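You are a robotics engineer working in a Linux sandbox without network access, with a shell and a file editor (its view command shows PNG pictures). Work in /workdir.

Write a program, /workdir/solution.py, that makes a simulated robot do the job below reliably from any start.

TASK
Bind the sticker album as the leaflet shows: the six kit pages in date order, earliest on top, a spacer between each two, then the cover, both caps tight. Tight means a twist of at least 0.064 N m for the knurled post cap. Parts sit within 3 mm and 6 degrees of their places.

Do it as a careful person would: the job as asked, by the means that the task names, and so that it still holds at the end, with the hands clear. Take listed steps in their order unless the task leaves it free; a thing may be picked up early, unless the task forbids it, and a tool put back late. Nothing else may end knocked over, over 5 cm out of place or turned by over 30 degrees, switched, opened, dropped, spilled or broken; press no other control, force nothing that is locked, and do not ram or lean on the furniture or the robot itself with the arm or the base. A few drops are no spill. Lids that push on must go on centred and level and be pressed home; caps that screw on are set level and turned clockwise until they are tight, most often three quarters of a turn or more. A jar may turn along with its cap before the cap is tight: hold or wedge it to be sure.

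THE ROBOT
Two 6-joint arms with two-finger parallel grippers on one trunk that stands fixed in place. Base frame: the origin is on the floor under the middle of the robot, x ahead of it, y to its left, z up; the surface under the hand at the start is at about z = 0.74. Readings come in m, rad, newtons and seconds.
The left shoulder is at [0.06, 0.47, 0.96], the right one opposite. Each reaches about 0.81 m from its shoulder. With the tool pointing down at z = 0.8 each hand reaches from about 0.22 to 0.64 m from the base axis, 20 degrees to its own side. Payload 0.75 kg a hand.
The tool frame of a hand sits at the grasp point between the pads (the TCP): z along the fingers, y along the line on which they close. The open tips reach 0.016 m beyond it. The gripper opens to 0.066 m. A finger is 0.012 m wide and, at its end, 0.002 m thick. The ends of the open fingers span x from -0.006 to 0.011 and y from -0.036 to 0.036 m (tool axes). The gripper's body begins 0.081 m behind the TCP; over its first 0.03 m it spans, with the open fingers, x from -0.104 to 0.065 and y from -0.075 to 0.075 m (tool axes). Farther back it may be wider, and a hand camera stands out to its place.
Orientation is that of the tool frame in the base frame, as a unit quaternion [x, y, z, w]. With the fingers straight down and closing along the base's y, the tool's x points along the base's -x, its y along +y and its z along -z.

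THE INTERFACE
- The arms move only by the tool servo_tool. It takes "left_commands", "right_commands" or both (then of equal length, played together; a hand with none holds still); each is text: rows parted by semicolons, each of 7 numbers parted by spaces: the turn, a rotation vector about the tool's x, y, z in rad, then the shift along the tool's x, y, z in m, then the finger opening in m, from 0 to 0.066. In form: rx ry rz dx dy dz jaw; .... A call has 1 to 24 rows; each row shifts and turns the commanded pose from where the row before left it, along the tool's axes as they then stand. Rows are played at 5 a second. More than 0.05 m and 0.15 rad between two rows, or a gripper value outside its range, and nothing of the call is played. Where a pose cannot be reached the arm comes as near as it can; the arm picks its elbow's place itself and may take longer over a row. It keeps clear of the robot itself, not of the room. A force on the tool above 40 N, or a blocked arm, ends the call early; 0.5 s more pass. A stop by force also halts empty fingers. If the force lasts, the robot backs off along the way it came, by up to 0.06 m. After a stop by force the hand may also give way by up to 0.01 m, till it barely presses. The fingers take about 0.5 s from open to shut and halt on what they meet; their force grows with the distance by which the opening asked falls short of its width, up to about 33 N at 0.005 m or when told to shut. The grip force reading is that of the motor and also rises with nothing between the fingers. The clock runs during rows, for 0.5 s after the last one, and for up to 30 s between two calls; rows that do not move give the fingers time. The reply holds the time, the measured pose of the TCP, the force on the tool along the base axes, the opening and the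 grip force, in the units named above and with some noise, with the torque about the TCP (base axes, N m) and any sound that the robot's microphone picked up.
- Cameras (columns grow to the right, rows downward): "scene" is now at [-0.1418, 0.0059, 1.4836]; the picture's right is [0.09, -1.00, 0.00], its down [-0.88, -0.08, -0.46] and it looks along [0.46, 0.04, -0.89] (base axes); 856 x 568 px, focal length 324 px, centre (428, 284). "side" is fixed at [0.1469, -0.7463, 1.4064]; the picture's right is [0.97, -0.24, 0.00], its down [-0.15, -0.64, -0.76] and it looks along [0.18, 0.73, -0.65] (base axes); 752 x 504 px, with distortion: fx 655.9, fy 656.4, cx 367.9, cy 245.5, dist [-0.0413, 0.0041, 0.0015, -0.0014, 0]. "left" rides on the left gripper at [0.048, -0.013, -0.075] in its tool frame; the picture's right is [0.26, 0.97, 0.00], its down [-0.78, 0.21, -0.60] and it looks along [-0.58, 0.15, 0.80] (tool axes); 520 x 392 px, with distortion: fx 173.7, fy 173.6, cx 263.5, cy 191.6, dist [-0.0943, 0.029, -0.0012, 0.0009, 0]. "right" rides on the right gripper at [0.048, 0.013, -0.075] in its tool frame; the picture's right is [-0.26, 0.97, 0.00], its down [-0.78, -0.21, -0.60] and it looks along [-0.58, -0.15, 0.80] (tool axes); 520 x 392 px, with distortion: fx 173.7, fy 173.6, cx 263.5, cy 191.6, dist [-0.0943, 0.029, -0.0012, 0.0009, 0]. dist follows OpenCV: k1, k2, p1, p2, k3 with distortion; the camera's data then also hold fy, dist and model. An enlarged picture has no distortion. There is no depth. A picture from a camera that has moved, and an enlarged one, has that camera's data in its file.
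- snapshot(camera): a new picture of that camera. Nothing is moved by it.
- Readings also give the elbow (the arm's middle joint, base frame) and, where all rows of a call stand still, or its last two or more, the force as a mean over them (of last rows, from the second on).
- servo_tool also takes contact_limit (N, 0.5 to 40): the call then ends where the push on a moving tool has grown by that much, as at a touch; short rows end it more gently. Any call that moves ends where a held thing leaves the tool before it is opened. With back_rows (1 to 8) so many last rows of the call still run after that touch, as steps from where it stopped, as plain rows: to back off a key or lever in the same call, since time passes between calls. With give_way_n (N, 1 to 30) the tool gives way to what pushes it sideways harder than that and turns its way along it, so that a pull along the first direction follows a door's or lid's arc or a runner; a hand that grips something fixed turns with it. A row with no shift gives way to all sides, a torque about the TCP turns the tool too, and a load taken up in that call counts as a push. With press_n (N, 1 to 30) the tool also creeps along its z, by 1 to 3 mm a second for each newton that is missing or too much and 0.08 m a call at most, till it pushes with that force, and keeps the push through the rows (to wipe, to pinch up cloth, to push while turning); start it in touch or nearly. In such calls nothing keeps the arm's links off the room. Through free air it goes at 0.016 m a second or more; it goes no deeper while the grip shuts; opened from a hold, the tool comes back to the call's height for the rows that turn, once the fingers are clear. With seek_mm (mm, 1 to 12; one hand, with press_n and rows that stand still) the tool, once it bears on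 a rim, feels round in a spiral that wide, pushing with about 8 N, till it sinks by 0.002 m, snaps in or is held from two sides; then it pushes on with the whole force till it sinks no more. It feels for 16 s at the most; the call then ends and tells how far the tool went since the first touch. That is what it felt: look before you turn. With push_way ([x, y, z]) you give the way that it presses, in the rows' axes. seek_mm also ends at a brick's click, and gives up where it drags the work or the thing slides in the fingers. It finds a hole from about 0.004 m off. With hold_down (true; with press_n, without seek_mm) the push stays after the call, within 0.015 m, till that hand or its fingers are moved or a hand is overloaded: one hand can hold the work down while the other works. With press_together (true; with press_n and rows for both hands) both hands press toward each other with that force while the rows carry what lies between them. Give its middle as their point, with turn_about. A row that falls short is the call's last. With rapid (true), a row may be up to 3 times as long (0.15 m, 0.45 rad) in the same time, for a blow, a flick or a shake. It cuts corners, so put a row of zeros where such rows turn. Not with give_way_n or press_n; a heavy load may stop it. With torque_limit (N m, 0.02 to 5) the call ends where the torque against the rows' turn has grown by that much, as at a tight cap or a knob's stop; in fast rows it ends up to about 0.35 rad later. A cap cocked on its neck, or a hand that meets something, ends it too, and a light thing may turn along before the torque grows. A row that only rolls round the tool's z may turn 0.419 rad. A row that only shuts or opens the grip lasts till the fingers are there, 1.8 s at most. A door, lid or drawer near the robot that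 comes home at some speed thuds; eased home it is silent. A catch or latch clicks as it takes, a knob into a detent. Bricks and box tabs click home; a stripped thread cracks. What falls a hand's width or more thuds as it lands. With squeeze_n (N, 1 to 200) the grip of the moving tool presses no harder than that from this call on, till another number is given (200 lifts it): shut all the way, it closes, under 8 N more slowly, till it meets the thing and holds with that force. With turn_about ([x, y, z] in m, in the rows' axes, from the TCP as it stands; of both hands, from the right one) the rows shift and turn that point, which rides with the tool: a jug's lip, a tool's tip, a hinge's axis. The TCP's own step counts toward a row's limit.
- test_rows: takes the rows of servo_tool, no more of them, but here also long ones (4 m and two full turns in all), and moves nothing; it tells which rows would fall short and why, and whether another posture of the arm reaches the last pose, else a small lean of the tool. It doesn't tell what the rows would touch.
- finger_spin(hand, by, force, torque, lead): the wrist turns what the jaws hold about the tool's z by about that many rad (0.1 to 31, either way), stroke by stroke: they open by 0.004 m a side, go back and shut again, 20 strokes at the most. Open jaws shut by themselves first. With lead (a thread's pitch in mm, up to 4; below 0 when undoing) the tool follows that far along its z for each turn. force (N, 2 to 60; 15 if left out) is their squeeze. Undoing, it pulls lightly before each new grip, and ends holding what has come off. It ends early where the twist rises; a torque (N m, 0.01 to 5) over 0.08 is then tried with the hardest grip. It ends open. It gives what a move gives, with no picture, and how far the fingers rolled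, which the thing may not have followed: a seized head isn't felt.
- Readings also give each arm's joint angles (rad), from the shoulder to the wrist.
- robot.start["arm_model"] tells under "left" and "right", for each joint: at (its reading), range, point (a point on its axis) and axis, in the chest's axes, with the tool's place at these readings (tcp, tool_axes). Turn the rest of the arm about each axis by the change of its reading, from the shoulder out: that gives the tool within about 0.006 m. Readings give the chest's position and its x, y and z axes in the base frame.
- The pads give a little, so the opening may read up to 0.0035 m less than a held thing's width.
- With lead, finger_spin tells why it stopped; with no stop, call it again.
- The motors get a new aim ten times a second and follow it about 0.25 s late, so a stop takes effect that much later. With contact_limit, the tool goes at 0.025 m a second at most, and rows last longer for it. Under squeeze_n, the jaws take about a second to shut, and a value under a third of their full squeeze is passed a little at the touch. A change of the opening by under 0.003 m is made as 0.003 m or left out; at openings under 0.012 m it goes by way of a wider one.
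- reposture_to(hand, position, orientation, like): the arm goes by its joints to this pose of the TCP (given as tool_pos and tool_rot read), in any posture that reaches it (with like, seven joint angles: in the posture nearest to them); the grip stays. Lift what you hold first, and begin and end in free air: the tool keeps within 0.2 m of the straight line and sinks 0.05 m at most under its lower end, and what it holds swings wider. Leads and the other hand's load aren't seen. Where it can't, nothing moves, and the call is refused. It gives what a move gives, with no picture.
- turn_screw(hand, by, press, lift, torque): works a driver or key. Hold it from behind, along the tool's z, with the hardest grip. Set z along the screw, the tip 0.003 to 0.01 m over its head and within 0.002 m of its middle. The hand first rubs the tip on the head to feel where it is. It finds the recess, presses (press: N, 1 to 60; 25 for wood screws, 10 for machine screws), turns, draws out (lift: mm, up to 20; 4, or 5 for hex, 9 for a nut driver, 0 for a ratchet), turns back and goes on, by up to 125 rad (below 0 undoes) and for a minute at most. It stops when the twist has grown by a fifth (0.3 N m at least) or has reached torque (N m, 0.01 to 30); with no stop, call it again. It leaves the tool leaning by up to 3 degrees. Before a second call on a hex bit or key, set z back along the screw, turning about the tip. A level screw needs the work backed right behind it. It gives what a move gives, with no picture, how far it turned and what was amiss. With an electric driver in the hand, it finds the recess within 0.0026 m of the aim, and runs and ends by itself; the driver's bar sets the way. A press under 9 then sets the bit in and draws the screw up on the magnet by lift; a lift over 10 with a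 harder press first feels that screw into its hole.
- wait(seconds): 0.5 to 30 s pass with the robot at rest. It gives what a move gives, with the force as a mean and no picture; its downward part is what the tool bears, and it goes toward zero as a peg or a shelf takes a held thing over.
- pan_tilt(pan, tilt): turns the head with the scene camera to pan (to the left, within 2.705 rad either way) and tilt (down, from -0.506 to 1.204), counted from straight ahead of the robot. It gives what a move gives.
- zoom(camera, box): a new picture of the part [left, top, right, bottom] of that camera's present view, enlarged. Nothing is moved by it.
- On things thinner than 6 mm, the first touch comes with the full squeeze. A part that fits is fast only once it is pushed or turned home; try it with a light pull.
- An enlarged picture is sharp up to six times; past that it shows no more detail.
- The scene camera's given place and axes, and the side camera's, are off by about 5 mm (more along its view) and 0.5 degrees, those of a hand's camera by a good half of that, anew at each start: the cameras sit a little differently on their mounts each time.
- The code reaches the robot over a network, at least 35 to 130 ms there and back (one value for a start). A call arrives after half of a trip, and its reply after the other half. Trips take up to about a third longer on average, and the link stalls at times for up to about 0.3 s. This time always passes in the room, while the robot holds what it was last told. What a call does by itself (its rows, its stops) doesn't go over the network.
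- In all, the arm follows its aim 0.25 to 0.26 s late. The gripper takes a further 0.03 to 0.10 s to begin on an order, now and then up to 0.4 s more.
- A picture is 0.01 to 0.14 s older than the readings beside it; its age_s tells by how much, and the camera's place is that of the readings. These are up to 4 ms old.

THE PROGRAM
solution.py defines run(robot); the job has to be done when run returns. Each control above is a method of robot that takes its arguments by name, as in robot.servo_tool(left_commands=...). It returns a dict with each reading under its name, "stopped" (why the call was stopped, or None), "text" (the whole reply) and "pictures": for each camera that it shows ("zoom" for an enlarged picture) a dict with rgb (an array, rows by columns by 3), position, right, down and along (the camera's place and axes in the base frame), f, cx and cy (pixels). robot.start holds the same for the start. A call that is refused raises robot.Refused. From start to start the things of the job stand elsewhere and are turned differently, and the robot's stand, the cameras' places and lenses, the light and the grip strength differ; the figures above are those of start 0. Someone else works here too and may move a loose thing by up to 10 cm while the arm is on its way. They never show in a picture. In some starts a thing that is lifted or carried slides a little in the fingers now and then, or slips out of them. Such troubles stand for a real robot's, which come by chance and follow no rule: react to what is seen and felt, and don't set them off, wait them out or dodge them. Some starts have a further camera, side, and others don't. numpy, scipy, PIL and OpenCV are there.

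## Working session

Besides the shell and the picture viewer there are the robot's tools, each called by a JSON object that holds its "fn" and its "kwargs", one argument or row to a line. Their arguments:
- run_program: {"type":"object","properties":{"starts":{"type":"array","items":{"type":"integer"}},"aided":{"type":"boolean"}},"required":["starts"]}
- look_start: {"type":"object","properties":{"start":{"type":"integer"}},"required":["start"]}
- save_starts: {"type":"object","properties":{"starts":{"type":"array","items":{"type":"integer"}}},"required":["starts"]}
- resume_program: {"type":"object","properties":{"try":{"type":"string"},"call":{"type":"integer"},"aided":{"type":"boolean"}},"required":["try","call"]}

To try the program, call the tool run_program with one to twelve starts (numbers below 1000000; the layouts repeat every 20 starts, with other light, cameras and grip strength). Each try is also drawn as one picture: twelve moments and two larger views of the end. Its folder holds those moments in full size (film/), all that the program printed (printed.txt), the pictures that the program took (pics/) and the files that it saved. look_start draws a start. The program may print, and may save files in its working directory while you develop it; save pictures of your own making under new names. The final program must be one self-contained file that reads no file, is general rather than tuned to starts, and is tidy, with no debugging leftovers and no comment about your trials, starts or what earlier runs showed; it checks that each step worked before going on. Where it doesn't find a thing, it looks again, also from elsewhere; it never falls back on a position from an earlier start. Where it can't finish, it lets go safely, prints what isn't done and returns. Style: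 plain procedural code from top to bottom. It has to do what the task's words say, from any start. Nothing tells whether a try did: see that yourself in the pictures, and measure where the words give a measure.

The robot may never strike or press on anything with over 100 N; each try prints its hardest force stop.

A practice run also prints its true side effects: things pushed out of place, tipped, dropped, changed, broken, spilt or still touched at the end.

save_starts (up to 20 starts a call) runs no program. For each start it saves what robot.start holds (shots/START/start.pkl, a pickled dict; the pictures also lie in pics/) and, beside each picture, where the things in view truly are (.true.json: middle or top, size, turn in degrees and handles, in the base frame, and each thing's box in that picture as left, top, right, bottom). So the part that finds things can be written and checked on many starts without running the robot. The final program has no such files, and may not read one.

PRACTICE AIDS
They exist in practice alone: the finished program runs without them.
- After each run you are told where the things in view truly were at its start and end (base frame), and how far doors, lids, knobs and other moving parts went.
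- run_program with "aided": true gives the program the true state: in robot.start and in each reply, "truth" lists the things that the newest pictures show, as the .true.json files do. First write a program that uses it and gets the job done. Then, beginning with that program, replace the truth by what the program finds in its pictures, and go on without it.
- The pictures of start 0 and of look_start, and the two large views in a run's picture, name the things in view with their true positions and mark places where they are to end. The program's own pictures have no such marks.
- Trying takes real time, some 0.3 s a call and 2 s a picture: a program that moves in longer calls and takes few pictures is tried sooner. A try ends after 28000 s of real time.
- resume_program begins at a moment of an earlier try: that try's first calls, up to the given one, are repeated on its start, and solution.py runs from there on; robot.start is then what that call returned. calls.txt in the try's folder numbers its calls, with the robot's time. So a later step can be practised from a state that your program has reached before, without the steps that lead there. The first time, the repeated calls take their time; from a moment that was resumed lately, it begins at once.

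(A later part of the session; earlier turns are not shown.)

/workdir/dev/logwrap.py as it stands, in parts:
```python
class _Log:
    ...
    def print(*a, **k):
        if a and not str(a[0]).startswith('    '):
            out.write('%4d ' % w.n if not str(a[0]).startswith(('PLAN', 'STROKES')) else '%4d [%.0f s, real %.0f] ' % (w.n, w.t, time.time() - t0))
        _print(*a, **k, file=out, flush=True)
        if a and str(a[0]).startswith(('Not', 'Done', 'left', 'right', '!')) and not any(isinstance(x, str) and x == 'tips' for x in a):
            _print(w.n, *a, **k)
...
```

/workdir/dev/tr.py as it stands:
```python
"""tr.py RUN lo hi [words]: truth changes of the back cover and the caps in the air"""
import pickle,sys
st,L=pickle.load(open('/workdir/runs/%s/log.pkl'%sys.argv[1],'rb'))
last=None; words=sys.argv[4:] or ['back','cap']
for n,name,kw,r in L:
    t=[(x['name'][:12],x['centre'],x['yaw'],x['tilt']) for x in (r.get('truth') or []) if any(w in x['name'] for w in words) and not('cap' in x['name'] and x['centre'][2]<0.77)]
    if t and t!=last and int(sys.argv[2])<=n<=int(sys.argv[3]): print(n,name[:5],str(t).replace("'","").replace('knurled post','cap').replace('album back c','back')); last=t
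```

{"fn": "run_program", "kwargs": {
  "starts": [18,14],
  "aided": true
}}

```text
start 18: the program ran to its end; ended at 1897 s after 1605 calls; force stops 0; side effects: none; picture: runs/025_start18/film.png
truly, at the start (base frame, m): green winter kit page middle [0.541, 0.3, 0.759], turned -90.0 degrees; spacer strip middle [0.39, 0.38, 0.758], turned -90.0 degrees; purple moon kit page middle [0.541, -0.14, 0.759], turned -90.0 degrees; spacer strip middle [0.39, 0.29, 0.758], turned -90.0 degrees; orange pumpkin kit page middle [0.541, 0.124, 0.759], turned -90.0 degrees; spacer strip middle [0.39, 0.2, 0.758], turned -90.0 degrees; brown acorn kit page middle [0.541, 0.388, 0.759], turned -90.0 degrees; spacer strip middle [0.39, -0.13, 0.758], turned -90.0 degrees; blue school kit page middle [0.541, -0.228, 0.759], turned -90.0 degrees; spacer strip middle [0.39, -0.22, 0.758], turned -90.0 degrees; red apple kit page middle [0.541, 0.212, 0.759], turned -90.0 degrees; album front cover middle [0.547, -0.052, 0.757], turned -90.0 degrees; knurled post cap middle [0.385, 0.071, 0.756], turned 90.0 degrees; knurled post cap middle [0.385, 0.001, 0.756], turned 90.0 degrees; album board middle [0.49, 0.08, 0.748], turned -90.0 degrees; album back cover middle [0.54, 0.036, 0.769], turned -90.0 degrees
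truly, at the end (base frame, m): green winter kit page middle [0.54, 0.038, 0.754], turned -91.0 degrees; spacer strip middle [0.424, 0.031, 0.75], turned -102.0 degrees; purple moon kit page middle [0.541, 0.039, 0.758], turned -92.0 degrees; spacer strip middle [0.619, 0.037, 0.763], turned -92.0 degrees; orange pumpkin kit page middle [0.541, 0.039, 0.762], turned -92.0 degrees; spacer strip middle [0.619, 0.037, 0.767], turned -91.0 degrees; brown acorn kit page middle [0.541, 0.038, 0.767], turned -91.0 degrees; spacer strip middle [0.619, 0.037, 0.759], turned -92.0 degrees; blue school kit page middle [0.54, 0.038, 0.771], turned -90.0 degrees; spacer strip middle [0.618, 0.037, 0.755], turned -91.0 degrees; red apple kit page middle [0.541, 0.212, 0.759], turned -90.0 degrees; album front cover middle [0.547, -0.052, 0.757], turned -90.0 degrees; knurled post cap middle [0.385, 0.071, 0.756], turned 90.0 degrees; knurled post cap middle [0.38, 0.004, 0.756], turned 90.0 degrees
1605 Not done: the spacer could not be put on the posts

start 14: the program ran to its end; ended at 401 s after 305 calls; force stops 0; side effects: none; picture: runs/025_start14/film.png
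truly, at the start (base frame, m): green winter kit page middle [0.491, 0.25, 0.759], turned -90.0 degrees; spacer strip middle [0.34, 0.33, 0.758], turned -90.0 degrees; purple moon kit page middle [0.491, -0.19, 0.759], turned -90.0 degrees; spacer strip middle [0.34, 0.24, 0.758], turned -90.0 degrees; orange pumpkin kit page middle [0.491, 0.074, 0.759], turned -90.0 degrees; spacer strip middle [0.34, 0.15, 0.758], turned -90.0 degrees; brown acorn kit page middle [0.491, 0.338, 0.759], turned -90.0 degrees; spacer strip middle [0.34, -0.18, 0.758], turned -90.0 degrees; blue school kit page middle [0.491, -0.278, 0.759], turned -90.0 degrees; spacer strip middle [0.34, -0.27, 0.758], turned -90.0 degrees; red apple kit page middle [0.491, 0.162, 0.759], turned -90.0 degrees; album front cover middle [0.497, -0.102, 0.757], turned -90.0 degrees; knurled post cap middle [0.364, 0.012, 0.756], turned -49.0 degrees; knurled post cap middle [0.349, -0.05, 0.756], turned -134.0 degrees; album board middle [0.44, 0.03, 0.748], turned -90.0 degrees; album back cover middle [0.49, -0.014, 0.769], turned -90.0 degrees
truly, at the end (base frame, m): green winter kit page middle [0.49, -0.015, 0.754], turned -90.0 degrees; spacer strip middle [0.346, 0.068, 0.753], turned -90.0 degrees; purple moon kit page middle [0.491, -0.19, 0.759], turned -90.0 degrees; spacer strip middle [0.357, 0.057, 0.75], turned -91.0 degrees; orange pumpkin kit page middle [0.491, 0.074, 0.759], turned -90.0 degrees; spacer strip middle [0.568, -0.014, 0.758], turned -89.0 degrees; brown acorn kit page middle [0.491, 0.338, 0.759], turned -90.0 degrees; spacer strip middle [0.568, -0.015, 0.755], turned -90.0 degrees; blue school kit page middle [0.491, -0.278, 0.759], turned -90.0 degrees; spacer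 strip middle [0.406, -0.171, 0.75], turned -77.0 degrees; red apple kit page middle [0.491, 0.162, 0.759], turned -90.0 degrees; album front cover middle [0.497, -0.102, 0.757], turned -90.0 degrees; knurled post cap middle [0.364, 0.012, 0.756], turned -49.0 degrees; knurled post cap middle [0.349, -0.05, 0.756], turned -134.0 degrees
199 right arm stopped: stopped (right hand): the held thing left the tool; the commanded pose is now the measured one
305 Not done: the spacer could not be put on the posts
```

```bash
cd /workdir; grep -v "  look\|cap score\|cover \[" runs/025_start14/debug.txt | cut -c1-150 | head -170
```

```text
   4 left tips 18 [ 2.4  -0.9  14.25] [ 0.09 -0.02  0.06]
   8 right tips 18 [ 4.26  1.35 14.19] [ 0.12 -0.03 -0.22]
  12 [11 s, real 21] PLAN green left cost 5.0 x -115 pitch 21 direct yaws 0 0 d 576
  18   lying green 1.00 [ 0.2  0.1  0.2  0.1 -0.2  0. ]
  18   over [ 1.   1.5 12.6  0.2  0.3  0.3]
  19   sunk [ 0.5 -0.6  0.3  0.1 -0.3  0.3] extra 0.0 [ 0.6 -1.   1.1]
  20   width 55.2
  22   grip 1.00 [ 1.4  1.8  0.9  0.1 -0.4  0.9]
  24   grip 0.96 [ 0.1 -0.  -0.  -0.1 -0.  -0. ]
  27   grip 0.96 [ 0.  -0.   0.   0.1 -0.   0. ]
  29   lined False [ 0.3  1.2  0.3 -0.2 -0.3  0.3]
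  31   lined False [ 0.2 -0.4  0.2 -0.1 -0.1 -0. ]
  32   grip 1.00 [-0.  -0.2  3.2 -0.2 -1.6 -0.1]
  32   lined True [-0.3 -0.6  2.4 -0.2 -1.6 -0.1]
  34   lined False [ 0.   0.3 -0.6 -0.1  0.1  0.1]
  35   grip 1.00 [ 0.   0.   0.4  0.  -0.2  0. ]
  35   lined True [-0.5  0.2 -0.9 -0.1 -0.1  0.1]
  37   grip 1.00 [ 0. -0.  0. -0. -0. -0.]
  37 TAP green 0 0.0045 [-0.2  0.2 35.9  0.1 -0.1  0. ] [-0.7 -0.1 34.5  0.  -0.1 -0.1] [ 1.4 -1.9  1.6]
  41 SEATED green 54 1.00 [ 0.   0.7 -0.9  0.1  0.   0.4]
  41 [52 s, real 69] PLAN spacer 2 left cost 21.6 x 0 pitch 9 (array([-0.08,  0.03,  0.  ]), 0)
  47   lying spacer 2 0.93 [ 0.3 -0.2  0.6 -0.1 -0.5  0.1]
  47   over [ 1.5 -1.  15.3 -0.4 -0.4 -0.1]
  48   sunk [-0.3  0.6  0.   0.1 -0.5 -0.5] extra 0.0 [ 0.4 -0.5  1.7]
  49   width 55.4
  52   grip 0.96 [ 0.2 -0.  -0.4  0.1 -0.5  0.1]
  56   grip 0.89 [ 0.2  0.  -0.1  0.2 -0.1  0.1]
  60   grip 1.00 [-0.1  0.   0.1 -0.2  0.  -0.2]
  63   sunk [-0.3 -1.3 -0.5 -0.2 -0.1  0.1] extra 0.0 [-2.2  3.7  0.6]
  68 [79 s, real 112] PLAN spacer 3 left cost 21.7 x 0 pitch 6 (array([-0.09,  0.04,  0.  ]), 0)
  74   lying spacer 3 0.95 [-0.   0.   0.4 -0.1 -0.6 -0.1]
  74   over [ 0.  -0.9 13.8 -0.5 -0.2  0.2]
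  75   sunk [-2.  -0.  -0.5  0.4  0.3 -0.3] extra 0.0 [0.5 0.6 0.6]
  76   width 55.7
  79   grip 0.91 [ 0.3 -0.1 -0.2  0.1 -0.5  0.2]
  83   grip 0.93 [ 0.4  0.1 -0.4 -0.1 -0.3 -0.1]
  87   grip 0.93 [-0.3 -0.   0.3  0.3  0.6  0.2]
  90   sunk [-1.4 -1.6  0.5 -0.2  0.4  0.3] extra 0.0 [-2.6  4.5  2.6]
  95 [113 s, real 166] PLAN spacer 2 right cost 21.8 x 0 pitch 6 (array([-0.05, -0.18,  0.  ]), -20)
 101   lying spacer 2 0.93 [-0.1 -0.   0.3  0.1 -0.6  0.1]
 101   over [ 1.4  2.4 12.9  0.2  0.1  0.1]
 105   lying spacer 2 0.91 [ 0.   0.1  0.1  0.2 -0.6  0. ]
 105   over [ 0.3 -0.5  9.6 -0.1 -0.2 -0. ]
 106   sunk [-0.1  1.1 -0.   0.2 -0.2  0.1] extra 0.0 [0.  1.5 1.7]
 107   width 55.4
 110   grip 0.93 [-0.1  0.1  0.1  0.6 -0.4 -0.5]
 114   grip 0.89 [ 0.1 -0.1 -0.1  0.1  0.1  0.1]
 118   grip 1.00 [-0.   0.   0.  -0.1 -0.2 -0. ]
 121   sunk [-0.5  0.6 -0.7 -0.   0.1  0.1] extra 0.0 [-3.1 -3.3  1.8]
 126 [151 s, real 225] PLAN spacer 0 right cost 9.0 x -3 pitch 45 direct yaws -20 0 d 574
 132   lying spacer 0 0.89 [-0.1 -0.3  0.  -0.2 -0.3 -0. ]
 132   over [-0.8  0.4 15.5  0.1  0.3 -0. ]
 133   sunk [0.3 1.9 0.8 0.1 0.2 0.2] extra 0.0 [-2.  -4.3  4.3]
 134   width 0.0
 139 [178 s, real 277] PLAN spacer 0 right cost 20.7 x 0 pitch 9 (array([-0.05, -0.14,  0.  ]), -20)
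 145   lying spacer 0 0.95 [-0.1 -0.   0.3  0.1 -0.6 -0.1]
 145   over [ 1.1 -0.2 13.6  0.3 -0.3  0. ]
 146   sunk [-1.8 -0.9 -0.8 -0.2  0.2 -0.1] extra 0.0 [ 0.  -0.6  1.6]
 147   width 55.7
 150   grip 1.00 [ 0.5  0.1 -0.1 -0.2 -0.5 -0. ]
 154   grip 0.91 [ 0.  -0.   0.   0.1  0.1  0. ]
 158   grip 1.00 [ 0.   0.  -0.  -0.3 -0.2 -0.1]
 161   sunk [ 0.8  1.6  0.4  0.2 -0.2 -0.1] extra 0.0 [-0.1 -1.   1.4]
 166 [213 s, real 335] PLAN spacer 0 right cost 9.3 x -3 pitch 45 direct yaws -20 0 d 575
 172   lying spacer 0 0.89 [-0.2 -0.2  0.  -0.2 -0.5  0.1]
 172   over [-1.   1.  15.   0.2  0.2 -0. ]
 173   sunk [-0.4  2.4  0.8  0.4  0.1  0.2] extra 0.0 [-3.4 -3.1  5.3]
 174   width 55.2
 177   grip 0.87 [ 2.6 -0.9  0.9 -1.2 -0.4 -0.4]
 180   grip 0.91 [-0.1 -0.  -0.1 -0.   0.2 -0.1]
 184   grip 0.82 [-0.   0.   0.  -0.  -0.1 -0.1]
 186   lined False [-0.4 -0.9 -1.1 -0.2 -0.2  0.1]
 188   lined False [-0.2 -0.2 -0.6  0.1  0.3 -0. ]
 190   grip 0.87 [  0.5  -0.1   2.2   0.4 -13.2  -0.3]
 190   lined True [ -0.1  -0.    1.5   0.5 -12.9  -0.3]
 192   lined False [-0.1 -0.3 -0.7 -0.2  0.2 -0.2]
 194   grip 0.85 [ 0.1 -0.  -0.1  0.1 -0.1  0. ]
 194   lined True [-0.7 -0.5 -1.2 -0.3 -0.  -0.1]
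 196   lined False [ 0.6  0.   0.6  0.  -0.1  0.2]
 198   grip 0.84 [ 0.1 -0.1  0.   0.  -0.5  0. ]
 198   lined True [-0.1 -0.4  0.   0.  -0.6  0.3]
 199 right arm stopped: stopped (right hand): the held thing left the tool; the commanded pose is now the measured one
 204 [258 s, real 417] PLAN spacer 0 left cost 24.7 x 0 pitch 9 (array([-0.06,  0.04,  0.  ]), 0)
 210   lying spacer 0 0.89 [-0.  -0.   0.3 -0.  -0.6  0. ]
 210   over [ 0.5 -0.6 14.3 -0.  -0.1 -0.2]
 211   sunk [ 0.   0.2 -0.8  0.2 -0.1 -0.1] extra 0.0 [-0.5 -0.1  2.1]
 212   width 55.4
 215   grip 0.96 [ 1.5 -0.   0.   0.3 -0.9  0.2]
 219   grip 0.84 [ 0. -0. -0.  0.  0. -0.]
 223   grip 0.96 [-0.1  0.   0.  -0.2 -0.1 -0.1]
 226   sunk [-0.  -0.8 -0.8  0.1 -0.1 -0.1] extra 0.0 [-1.9  4.1  1.9]
 231 [294 s, real 478] PLAN spacer 0 right cost 13.2 x -3 pitch 45 direct yaws 0 0 d 575
 237   lying spacer 0 0.89 [ 0.1 -0.4 -0.2 -0.1 -0.3 -0.1]
 237   over [-0.8  0.9 16.5  0.3 -0.1  0.4]
 238   sunk [ 0.3  3.   0.9  0.4 -0.3  0.5] extra 0.0 [-3.3 -7.5  2. ]
 239   width 55.2
 242   grip 0.82 [ 1.6 -0.1  0.8 -0.3 -0.6 -0.2]
 245   grip 0.87 [-0.1  0.  -0.  -0.2  0.1 -0.5]
 249   grip 0.87 [ 0.1 -0.  -0.  -0.1  0.  -0.2]
 251   lined False [ 0.5  1.1  1.  -0.1 -0.  -0.1]
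 253   lined False [ 0.1 -0.5 -0.4 -0.4  0.2  0. ]
 255   grip 0.89 [ 0.4  0.   1.3  0.3 -8.3 -0.1]
 255   lined True [ 0.1 -0.3  0.3 -0.1 -8.2  0. ]
 257   lined False [ 0.9 -0.   0.6  0.2  0.   0. ]
 259   lined False [ 0.9  0.4  2.   0.3 -0.4  0.1]
 261   lined False [0.4 0.3 2.6 0.2 0.  0. ]
 263   lined False [ 0.5  0.1  0.6  0.  -0.4 -0.3]
 265   grip 0.82 [ 0.2 -0.  -0.1  0.   0.1 -0. ]
 265   lined True [-0.3  0.1 -0.3  0.  -0.3 -0.2]
 268   grip 0.80 [ 0.1  0.  -0.  -0.2 -0.3 -0.3]
 268 TAP spacer 0 0 0.0045 [-0.1  0.3 35.9 -0.  -0.2 -0.1] [-0.8  0.1 35.  -0.3 -0.5 -0.3] [-0.6  0.1  1.6]
 272 SEATED spacer 33 0.82 [ 0.   0.4  2.6 -0.4  0.1  0.9]
 280   sunk [ 3.3  4.4  5.   0.6 -1.4  0.3] extra 10.3 [-2.  -2.6 11.3]
 283 SEATED spacer 34 0.85 [ 0.  -0.3  2.3 -0.6 -0.   0.5]
 285 [358 s, real 624] PLAN spacer 1 right cost 53.3 x -3 pitch 45 direct yaws -1 0 d 575
 291   lying spacer 1 0.33 [-5.6  1.1 -3.5 -1.1  2.7 -0.3]
 295 [379 s, real 658] PLAN spacer 1 right cost 53.2 x -3 pitch 45 direct yaws -1 0 d 575
 301   lying spacer 1 0.31 [-7.5  1.7 -1.5 -2.3  3.6 -2.8]
 305 Not done: the spacer could not be put on the posts
END sim 401 real 688
```

```bash
cd /workdir; grep "cover \[" runs/025_start14/debug.txt | sed -n 2,3p | cut -c1-700; python3 dev/tr.py 025_start14 24 37 green | cut -c1-200;  python3 dev/tr.py 025_start14 180 200 spacer | sed 's/.*\(^[0-9]* [a-z]*\)/\1/' | python3 -c "
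import sys,re
for l in sys.stdin:
    print(l[:10],[m for m in re.findall(r'\[0\.5[0-9]*, [^)]*\)',l)])"; python3 dev/an11.py 025_start14 right 182 199
```

```text
  68     cover [ 128.9 -131.9    8. ] [-0.   0.   0.1];  68     spacer 0 [-84.1  28.5   0. ] [ 0. -0. -0.];  68     spacer 1 [ -99.9 -209.9    8. ] [   0.   -0. -180.];  68     spacer 2 [-99.9 120.    8. ] [ -0.   -0.  179.9];  68     spacer 3 [-99.8 299.9   8. ] [ 0. -0.  0.];  68     spacer 4 [ -99.9 -299.9    8. ] [-0.  -0.  -0.1];  68     orange [129.1  44.    8. ] [-0.  0.  0.];  68     red [129.1 131.9   8. ] [-0.  0. -0.];  68     brown [129.1 307.9   8. ] [-0.  0. -0.];  68     blue [ 129.1 -308.     8. ] [0. 0. 0.];  68     purple [ 129.1 -220.     8. ] [0. 0. 0.];  68     cap 0 [-88. -81.   0.] [0. 0. 0.];  68     cap 1 [-76. -18.   0.] [0. 0. 0.];
  95     cover [ 128.9 -131.9    8. ] [0.  0.  0.1];  95     spacer 0 [ -99.9 -209.9    8. ] [-0. -0.  0.];  95     spacer 1 [-99.9 120.    8. ] [ -0.   -0.  179.9];  95     spacer 2 [ -99.9 -299.9    8. ] [-0.  -0.  -0.1];  95     spacer 3 [-83.3  26.7   0. ] [ -0.  -0. 179.];  95     orange [129.1  44.    8. ] [-0.  0.  0.];  95     red [129.1 131.9   8. ] [-0.  0. -0.];  95     brown [129.1 307.9   8. ] [-0.  0. -0.];  95     blue [ 129.1 -308.     8. ] [0. 0. 0.];  95     purple [ 129.1 -220.     8. ] [0. 0. 0.];  95     cap 0 [-88. -81.   0.] [0. 0. 0.];  95     cap 1 [-76. -18.   0.] [0. 0. 0.];
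24 snaps [(green winter, [0.493, -0.013, 0.814], -90.0, 1)]
25 servo [(green winter, [0.492, -0.013, 0.816], -90.0, 1)]
26 repos [(green winter, [0.49, -0.013, 0.797], -90.0, 0)]
28 servo [(green winter, [0.492, -0.012, 0.806], -90.0, 2)]
29 repos [(green winter, [0.49, -0.014, 0.792], -90.0, 0)]
30 servo [(green winter, [0.491, -0.012, 0.808], -90.0, 1)]
31 repos [(green winter, [0.49, -0.014, 0.794], -90.0, 1)]
32 snaps [(green winter, [0.491, -0.014, 0.793], -90.0, 1)]
33 servo [(green winter, [0.49, -0.012, 0.807], -90.0, 1)]
34 repos [(green winter, [0.49, -0.014, 0.792], -90.0, 0)]
35 snaps [(green winter, [0.49, -0.014, 0.791], -90.0, 0)]
36 repos [(green winter, [0.49, -0.014, 0.785], -90.0, 0)]
180 zoom [ ['[0.568, -0.015, 0.811], -90.0, 1)']
181 servo  ['[0.569, -0.024, 0.804], -91.0, 2)']
182 repos  ['[0.568, -0.014, 0.796], -90.0, 0)']
184 zoom [ ['[0.569, -0.013, 0.797], -90.0, 0)']
185 servo  ['[0.568, -0.026, 0.795], -90.0, 8)']
186 repos  ['[0.568, -0.015, 0.793], -90.0, 9)']
187 servo  ['[0.569, -0.024, 0.798], -90.0, 11)']
188 repos  ['[0.569, -0.014, 0.794], -90.0, 12)']
190 zoom [ ['[0.569, -0.014, 0.794], -90.0, 13)']
191 servo  ['[0.571, -0.018, 0.812], -90.0, 1)']
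192 repos  ['[0.568, -0.015, 0.792], -90.0, 0)']
193 snaps  ['[0.568, -0.014, 0.792], -90.0, 0)']
195 servo  ['[0.57, -0.019, 0.805], -90.0, 1)']
196 repos  ['[0.569, -0.014, 0.794], -89.0, 0)']
197 snaps  ['[0.568, -0.014, 0.792], -89.0, 0)']
198 zoom [ ['[0.568, -0.015, 0.791], -89.0, 0)']
199 repos  ['[0.568, -0.015, 0.755], -89.0, 0)']
185  2 | dcmd  -17  -63   35   34   25  -41 | dq   -2   12    5    4  -11   -5 | q-cmd    3   56   -2    6   -5   -1 | ik-q  -1   2  -2  -0   2  -1 | p-cmd  -5.2  -3.7 -36.9 
187  2 | dcmd  -15  -67   21   46   43  -50 | dq   -2    0   -8    5    2   -5 | q-cmd    1   55   -0    6   -5   -1 | ik-q  -0  -1   2   2  -2  -1 | p-cmd  -5.3  -3.7 -36.4 
191  3 | dcmd  -66   85 -343  400  281 -399 | dq  -49   93 -325  347  227 -343 | q-cmd    3   -5   44   -7  -19    9 | ik-q   0  -1   1  -3  -2   4 | p-cmd  -4.0  -2.0 -10.8 
195  2 | dcmd  -15  -64  -22   36   49  -42 | dq    0   27  -42    9   30  -14 | q-cmd    4   61    3   -0   10   -2 | ik-q  -0   3  -6  -0   3  -1 | p-cmd  -7.4  -5.5 -43.1 
```

```bash
cd /workdir; grep  "PLAN\|TAP\|SEATED\|width 0\|stopp\|Trying\|refus" runs/025_start18/debug.txt | cut -c1-125 | head -120
```

```text
  12 [11 s, real 20] PLAN green left cost 3.6 x -100 pitch 24 direct yaws -0 -0 d 575
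  32 TAP green 0 0.0045 [-0.3  0.  34.9 -0.1  0.2 -0.3] [-0.4  0.2 34.8 -0.   0.2 -0.3] [ 0.1 -1.   1.1]
  36 SEATED green 54 1.00 [ 0.  -0.3  0.3 -0.1  0.  -0.3]
  36 [47 s, real 60] PLAN spacer 0 right cost 30.5 x 0 pitch 9 (array([-0.06, -0.12,  0.  ]), 0)
  63 [75 s, real 105] PLAN spacer 0 left cost 19.2 x -3 pitch 48 direct yaws -0 -0 d 585
 103 [121 s, real 183] PLAN spacer 0 left cost 22.9 x -3 pitch 48 direct yaws -0 -0 d 585
 147 [170 s, real 271] PLAN spacer 0 left cost 26.9 x -3 pitch 48 direct yaws -0 -0 d 585
 157 [191 s, real 304] PLAN spacer 3 right cost 38.2 x 0 pitch 9 (array([-0.06, -0.13,  0.  ]), 0)
 184 [227 s, real 369] PLAN spacer 0 left cost 26.8 x -3 pitch 48 direct yaws 0 -0 d 585
 226 [276 s, real 452] PLAN spacer 0 left cost 30.9 x -3 pitch 48 direct yaws 0 -0 d 585
 268 [326 s, real 556] PLAN spacer 0 left cost 34.8 x -3 pitch 48 direct yaws -0 -0 d 585
 306 TAP spacer 0 0 0.0045 [-0.1  0.3 35.3  0.1 -2.6 -0.2] [ 0.4  0.6 35.   0.4 -2.6  0.3] [-4.   5.8  2. ]
 310 SEATED spacer 34 0.87 [ 0.  -0.3 -0.3  0.1 -0.2 -1.3]
 310 [372 s, real 644] PLAN purple right cost 13.9 x -70 pitch 12 (array([-0.04, -0.13,  0.  ]), 0)
 333 [401 s, real 693] PLAN purple left cost 2.6 x -85 pitch 27 direct yaws 0 -0 d 573
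 354 TAP purple 0 0.0045 [-0.2 -0.2 35.5  0.  -1.2 -0.1] [-0.2  0.1 35.3  0.2 -1.2 -0. ] [ 0.7 -1.6  1.1]
 358 SEATED purple 54 1.00 [ 0.   0.1 -0.4  0.  -0.1 -0.1]
 358 [439 s, real 746] PLAN spacer 0 right cost 29.2 x 0 pitch 9 (array([-0.07, -0.1 ,  0.  ]), 0)
 385 [466 s, real 805] PLAN spacer 0 left cost 17.8 x -3 pitch 48 direct yaws -0 -0 d 585
 402 [494 s, real 854] PLAN spacer 0 left cost 17.8 x -3 pitch 48 direct yaws -1 -0 d 585
 427 TAP spacer 0 0 0.0045 [ 0.9 -1.5 39.2  0.  -0.2  0. ] [ 1.1 -1.3 38.9  0.1 -0.3  0. ] [-3.7  3.2  2.4]
 430 TAP spacer 0 0 0.0065 [ 1.4 -1.8 38.8  0.  -0.4  0. ] [ 0.9 -1.5 38.9  0.2 -0.5 -0. ] [-6.8  6.1  5.1]
 454 [547 s, real 971] PLAN spacer 0 left cost 21.7 x -3 pitch 48 direct yaws -1 -0 d 585
 496 [596 s, real 1066] PLAN spacer 0 left cost 25.7 x -3 pitch 48 direct yaws -2 -0 d 585
 549 [653 s, real 1185] PLAN spacer 0 left cost 29.8 x -3 pitch 48 direct yaws -2 -0 d 585
 589 [698 s, real 1268] PLAN spacer 0 left cost 33.7 x -3 pitch 48 direct yaws -2 -0 d 585
 635 [748 s, real 1344] PLAN spacer 0 left cost 37.8 x -3 pitch 48 direct yaws -2 -0 d 585
 675 [794 s, real 1412] PLAN spacer 0 left cost 41.9 x -3 pitch 48 direct yaws -3 -0 d 585
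 722 [845 s, real 1496] PLAN spacer 0 left cost 45.8 x -3 pitch 48 direct yaws -3 -0 d 585
 751 TAP spacer 0 0 0.0045 [-0.   0.7 34.1  0.5 -0.1  0.3] [-0.5  1.1 34.   0.5 -0.7  0.2] [-2.9  2.8  1.4]
 755 SEATED spacer 33 0.82 [ 0.   0.7 -0.2  0.4 -0.5 -0.8]
 755 [883 s, real 1548] PLAN orange left cost 2.4 x -85 pitch 27 direct yaws -0 -0 d 573
 776 TAP orange 0 0.0045 [-0.2 -0.3 34.8 -0.1 -0.6 -0.2] [-0.2 -0.2 34.7  0.  -0.6 -0.3] [ 1.3 -0.6  0.3]
 780 SEATED orange 52 0.96 [0.  0.5 0.3 0.  0.1 0.4]
 780 [912 s, real 1583] PLAN spacer 1 left cost 29.1 x 0 pitch 9 (array([-0.08, -0.07,  0.  ]), 0)
 807 [939 s, real 1635] PLAN spacer 0 left cost 18.0 x -3 pitch 48 direct yaws -0 -0 d 585
 848 [985 s, real 1712] PLAN spacer 0 left cost 22.0 x -3 pitch 48 direct yaws -1 -0 d 585
 904 [1043 s, real 1835] PLAN spacer 0 left cost 26.0 x -3 pitch 48 direct yaws -1 -0 d 585
 914 [1064 s, real 1871] PLAN spacer 0 left cost 26.0 x -3 pitch 48 direct yaws -1 -0 d 585
 924 [1084 s, real 1911] PLAN spacer 0 left cost 26.0 x -3 pitch 48 direct yaws -1 -0 d 585
 934 [1105 s, real 1948] PLAN spacer 0 left cost 25.9 x -3 pitch 48 direct yaws -1 -0 d 585
 965 TAP spacer 0 0 0.0045 [ 0.5 -0.2 35.5 -0.2 -0.1 -0.2] [ 0.9  0.2 35.  -0.1 -0.2 -0.3] [-5.5  6.4  2.1]
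 969 SEATED spacer 35 0.88 [ 0.  -0.  -0.1  0.3 -0.2 -1.3]
 969 [1144 s, real 2032] PLAN brown left cost 4.4 x -115 pitch 18 direct yaws -0 -0 d 575
 994 TAP brown 0 0.0045 [-0.1  0.5 35.3  0.1  0.   0.1] [-0.3  0.8 35.   0.3 -0.  -0. ] [ 1.5 -1.3  1.5]
 998 SEATED brown 54 1.00 [ 0.  -0.3  0.3 -0.1  0.  -0.5]
 998 [1176 s, real 2103] PLAN spacer 1 left cost 29.1 x 0 pitch 9 (array([-0.07, -0.07,  0.  ]), 0)
1025 [1204 s, real 2184] PLAN spacer 0 left cost 17.7 x -3 pitch 48 direct yaws 1 -0 d 586
1081 [1262 s, real 2327] PLAN spacer 0 left cost 21.6 x -3 pitch 48 direct yaws 1 -0 d 585
1099 [1290 s, real 2379] PLAN spacer 0 left cost 21.7 x -3 pitch 48 direct yaws 2 -0 d 586
1147 [1341 s, real 2493] PLAN spacer 0 left cost 25.6 x -3 pitch 48 direct yaws 1 -0 d 585
1164 [1368 s, real 2554] PLAN spacer 0 left cost 25.6 x -3 pitch 48 direct yaws -0 -0 d 585
1198 TAP spacer 0 0 0.0045 [ 0.3 -0.7 35.9  0.  -2.7 -0.2] [ 0.3 -0.3 35.9  0.1 -2.7 -0.2] [-4.7  5.6  1.9]
1202 SEATED spacer 34 0.85 [-0.   0.3  0.2  0.4  0.  -0.4]
1202 [1411 s, real 2653] PLAN blue right cost 14.1 x -70 pitch 9 (array([-0.05, -0.13,  0.  ]), 0)
1225 [1439 s, real 2725] PLAN blue left cost 2.7 x -85 pitch 30 direct yaws -0 -0 d 567
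1247 TAP blue 0 0.0045 [-0.  -0.  35.9 -0.1 -1.1 -0.1] [-0.3  0.4 35.5  0.1 -1.1 -0.1] [ 1.1 -0.9  1.2]
1251 SEATED blue 54 1.00 [ 0.  -0.1  0.1 -0.1 -0.  -0.2]
1251 [1477 s, real 2794] PLAN spacer 0 left cost 28.8 x 0 pitch 6 (array([-0.15, -0.07,  0.  ]), 0)
1282 [1506 s, real 2867] PLAN spacer 0 left cost 17.4 x -3 pitch 48 direct yaws -0 -0 d 585
1323 [1553 s, real 2963] PLAN spacer 0 left cost 21.3 x -3 pitch 48 direct yaws -0 -0 d 585
1367 [1602 s, real 3077] PLAN spacer 0 left cost 25.2 x -3 pitch 48 direct yaws -1 -0 d 585
1417 [1657 s, real 3197] PLAN spacer 0 left cost 29.2 x -3 pitch 48 direct yaws -1 -0 d 585
1459 [1706 s, real 3298] PLAN spacer 0 left cost 33.1 x -3 pitch 48 direct yaws -2 -0 d 585
1497 [1751 s, real 3402] PLAN spacer 0 left cost 37.1 x -3 pitch 48 direct yaws -1 -0 d 585
1552 [1808 s, real 3560] PLAN spacer 0 left cost 41.0 x -3 pitch 48 direct yaws -1 -0 d 585
1560   width 0.0
1565 [1835 s, real 3616] PLAN spacer 0 left cost 52.4 x 0 pitch 9 (array([-0.07, -0.07,  0.  ]), 0)
1592 [1870 s, real 3717] PLAN spacer 0 left cost 41.0 x -3 pitch 48 direct yaws -0 -0 d 585
1600   width 0.0
```

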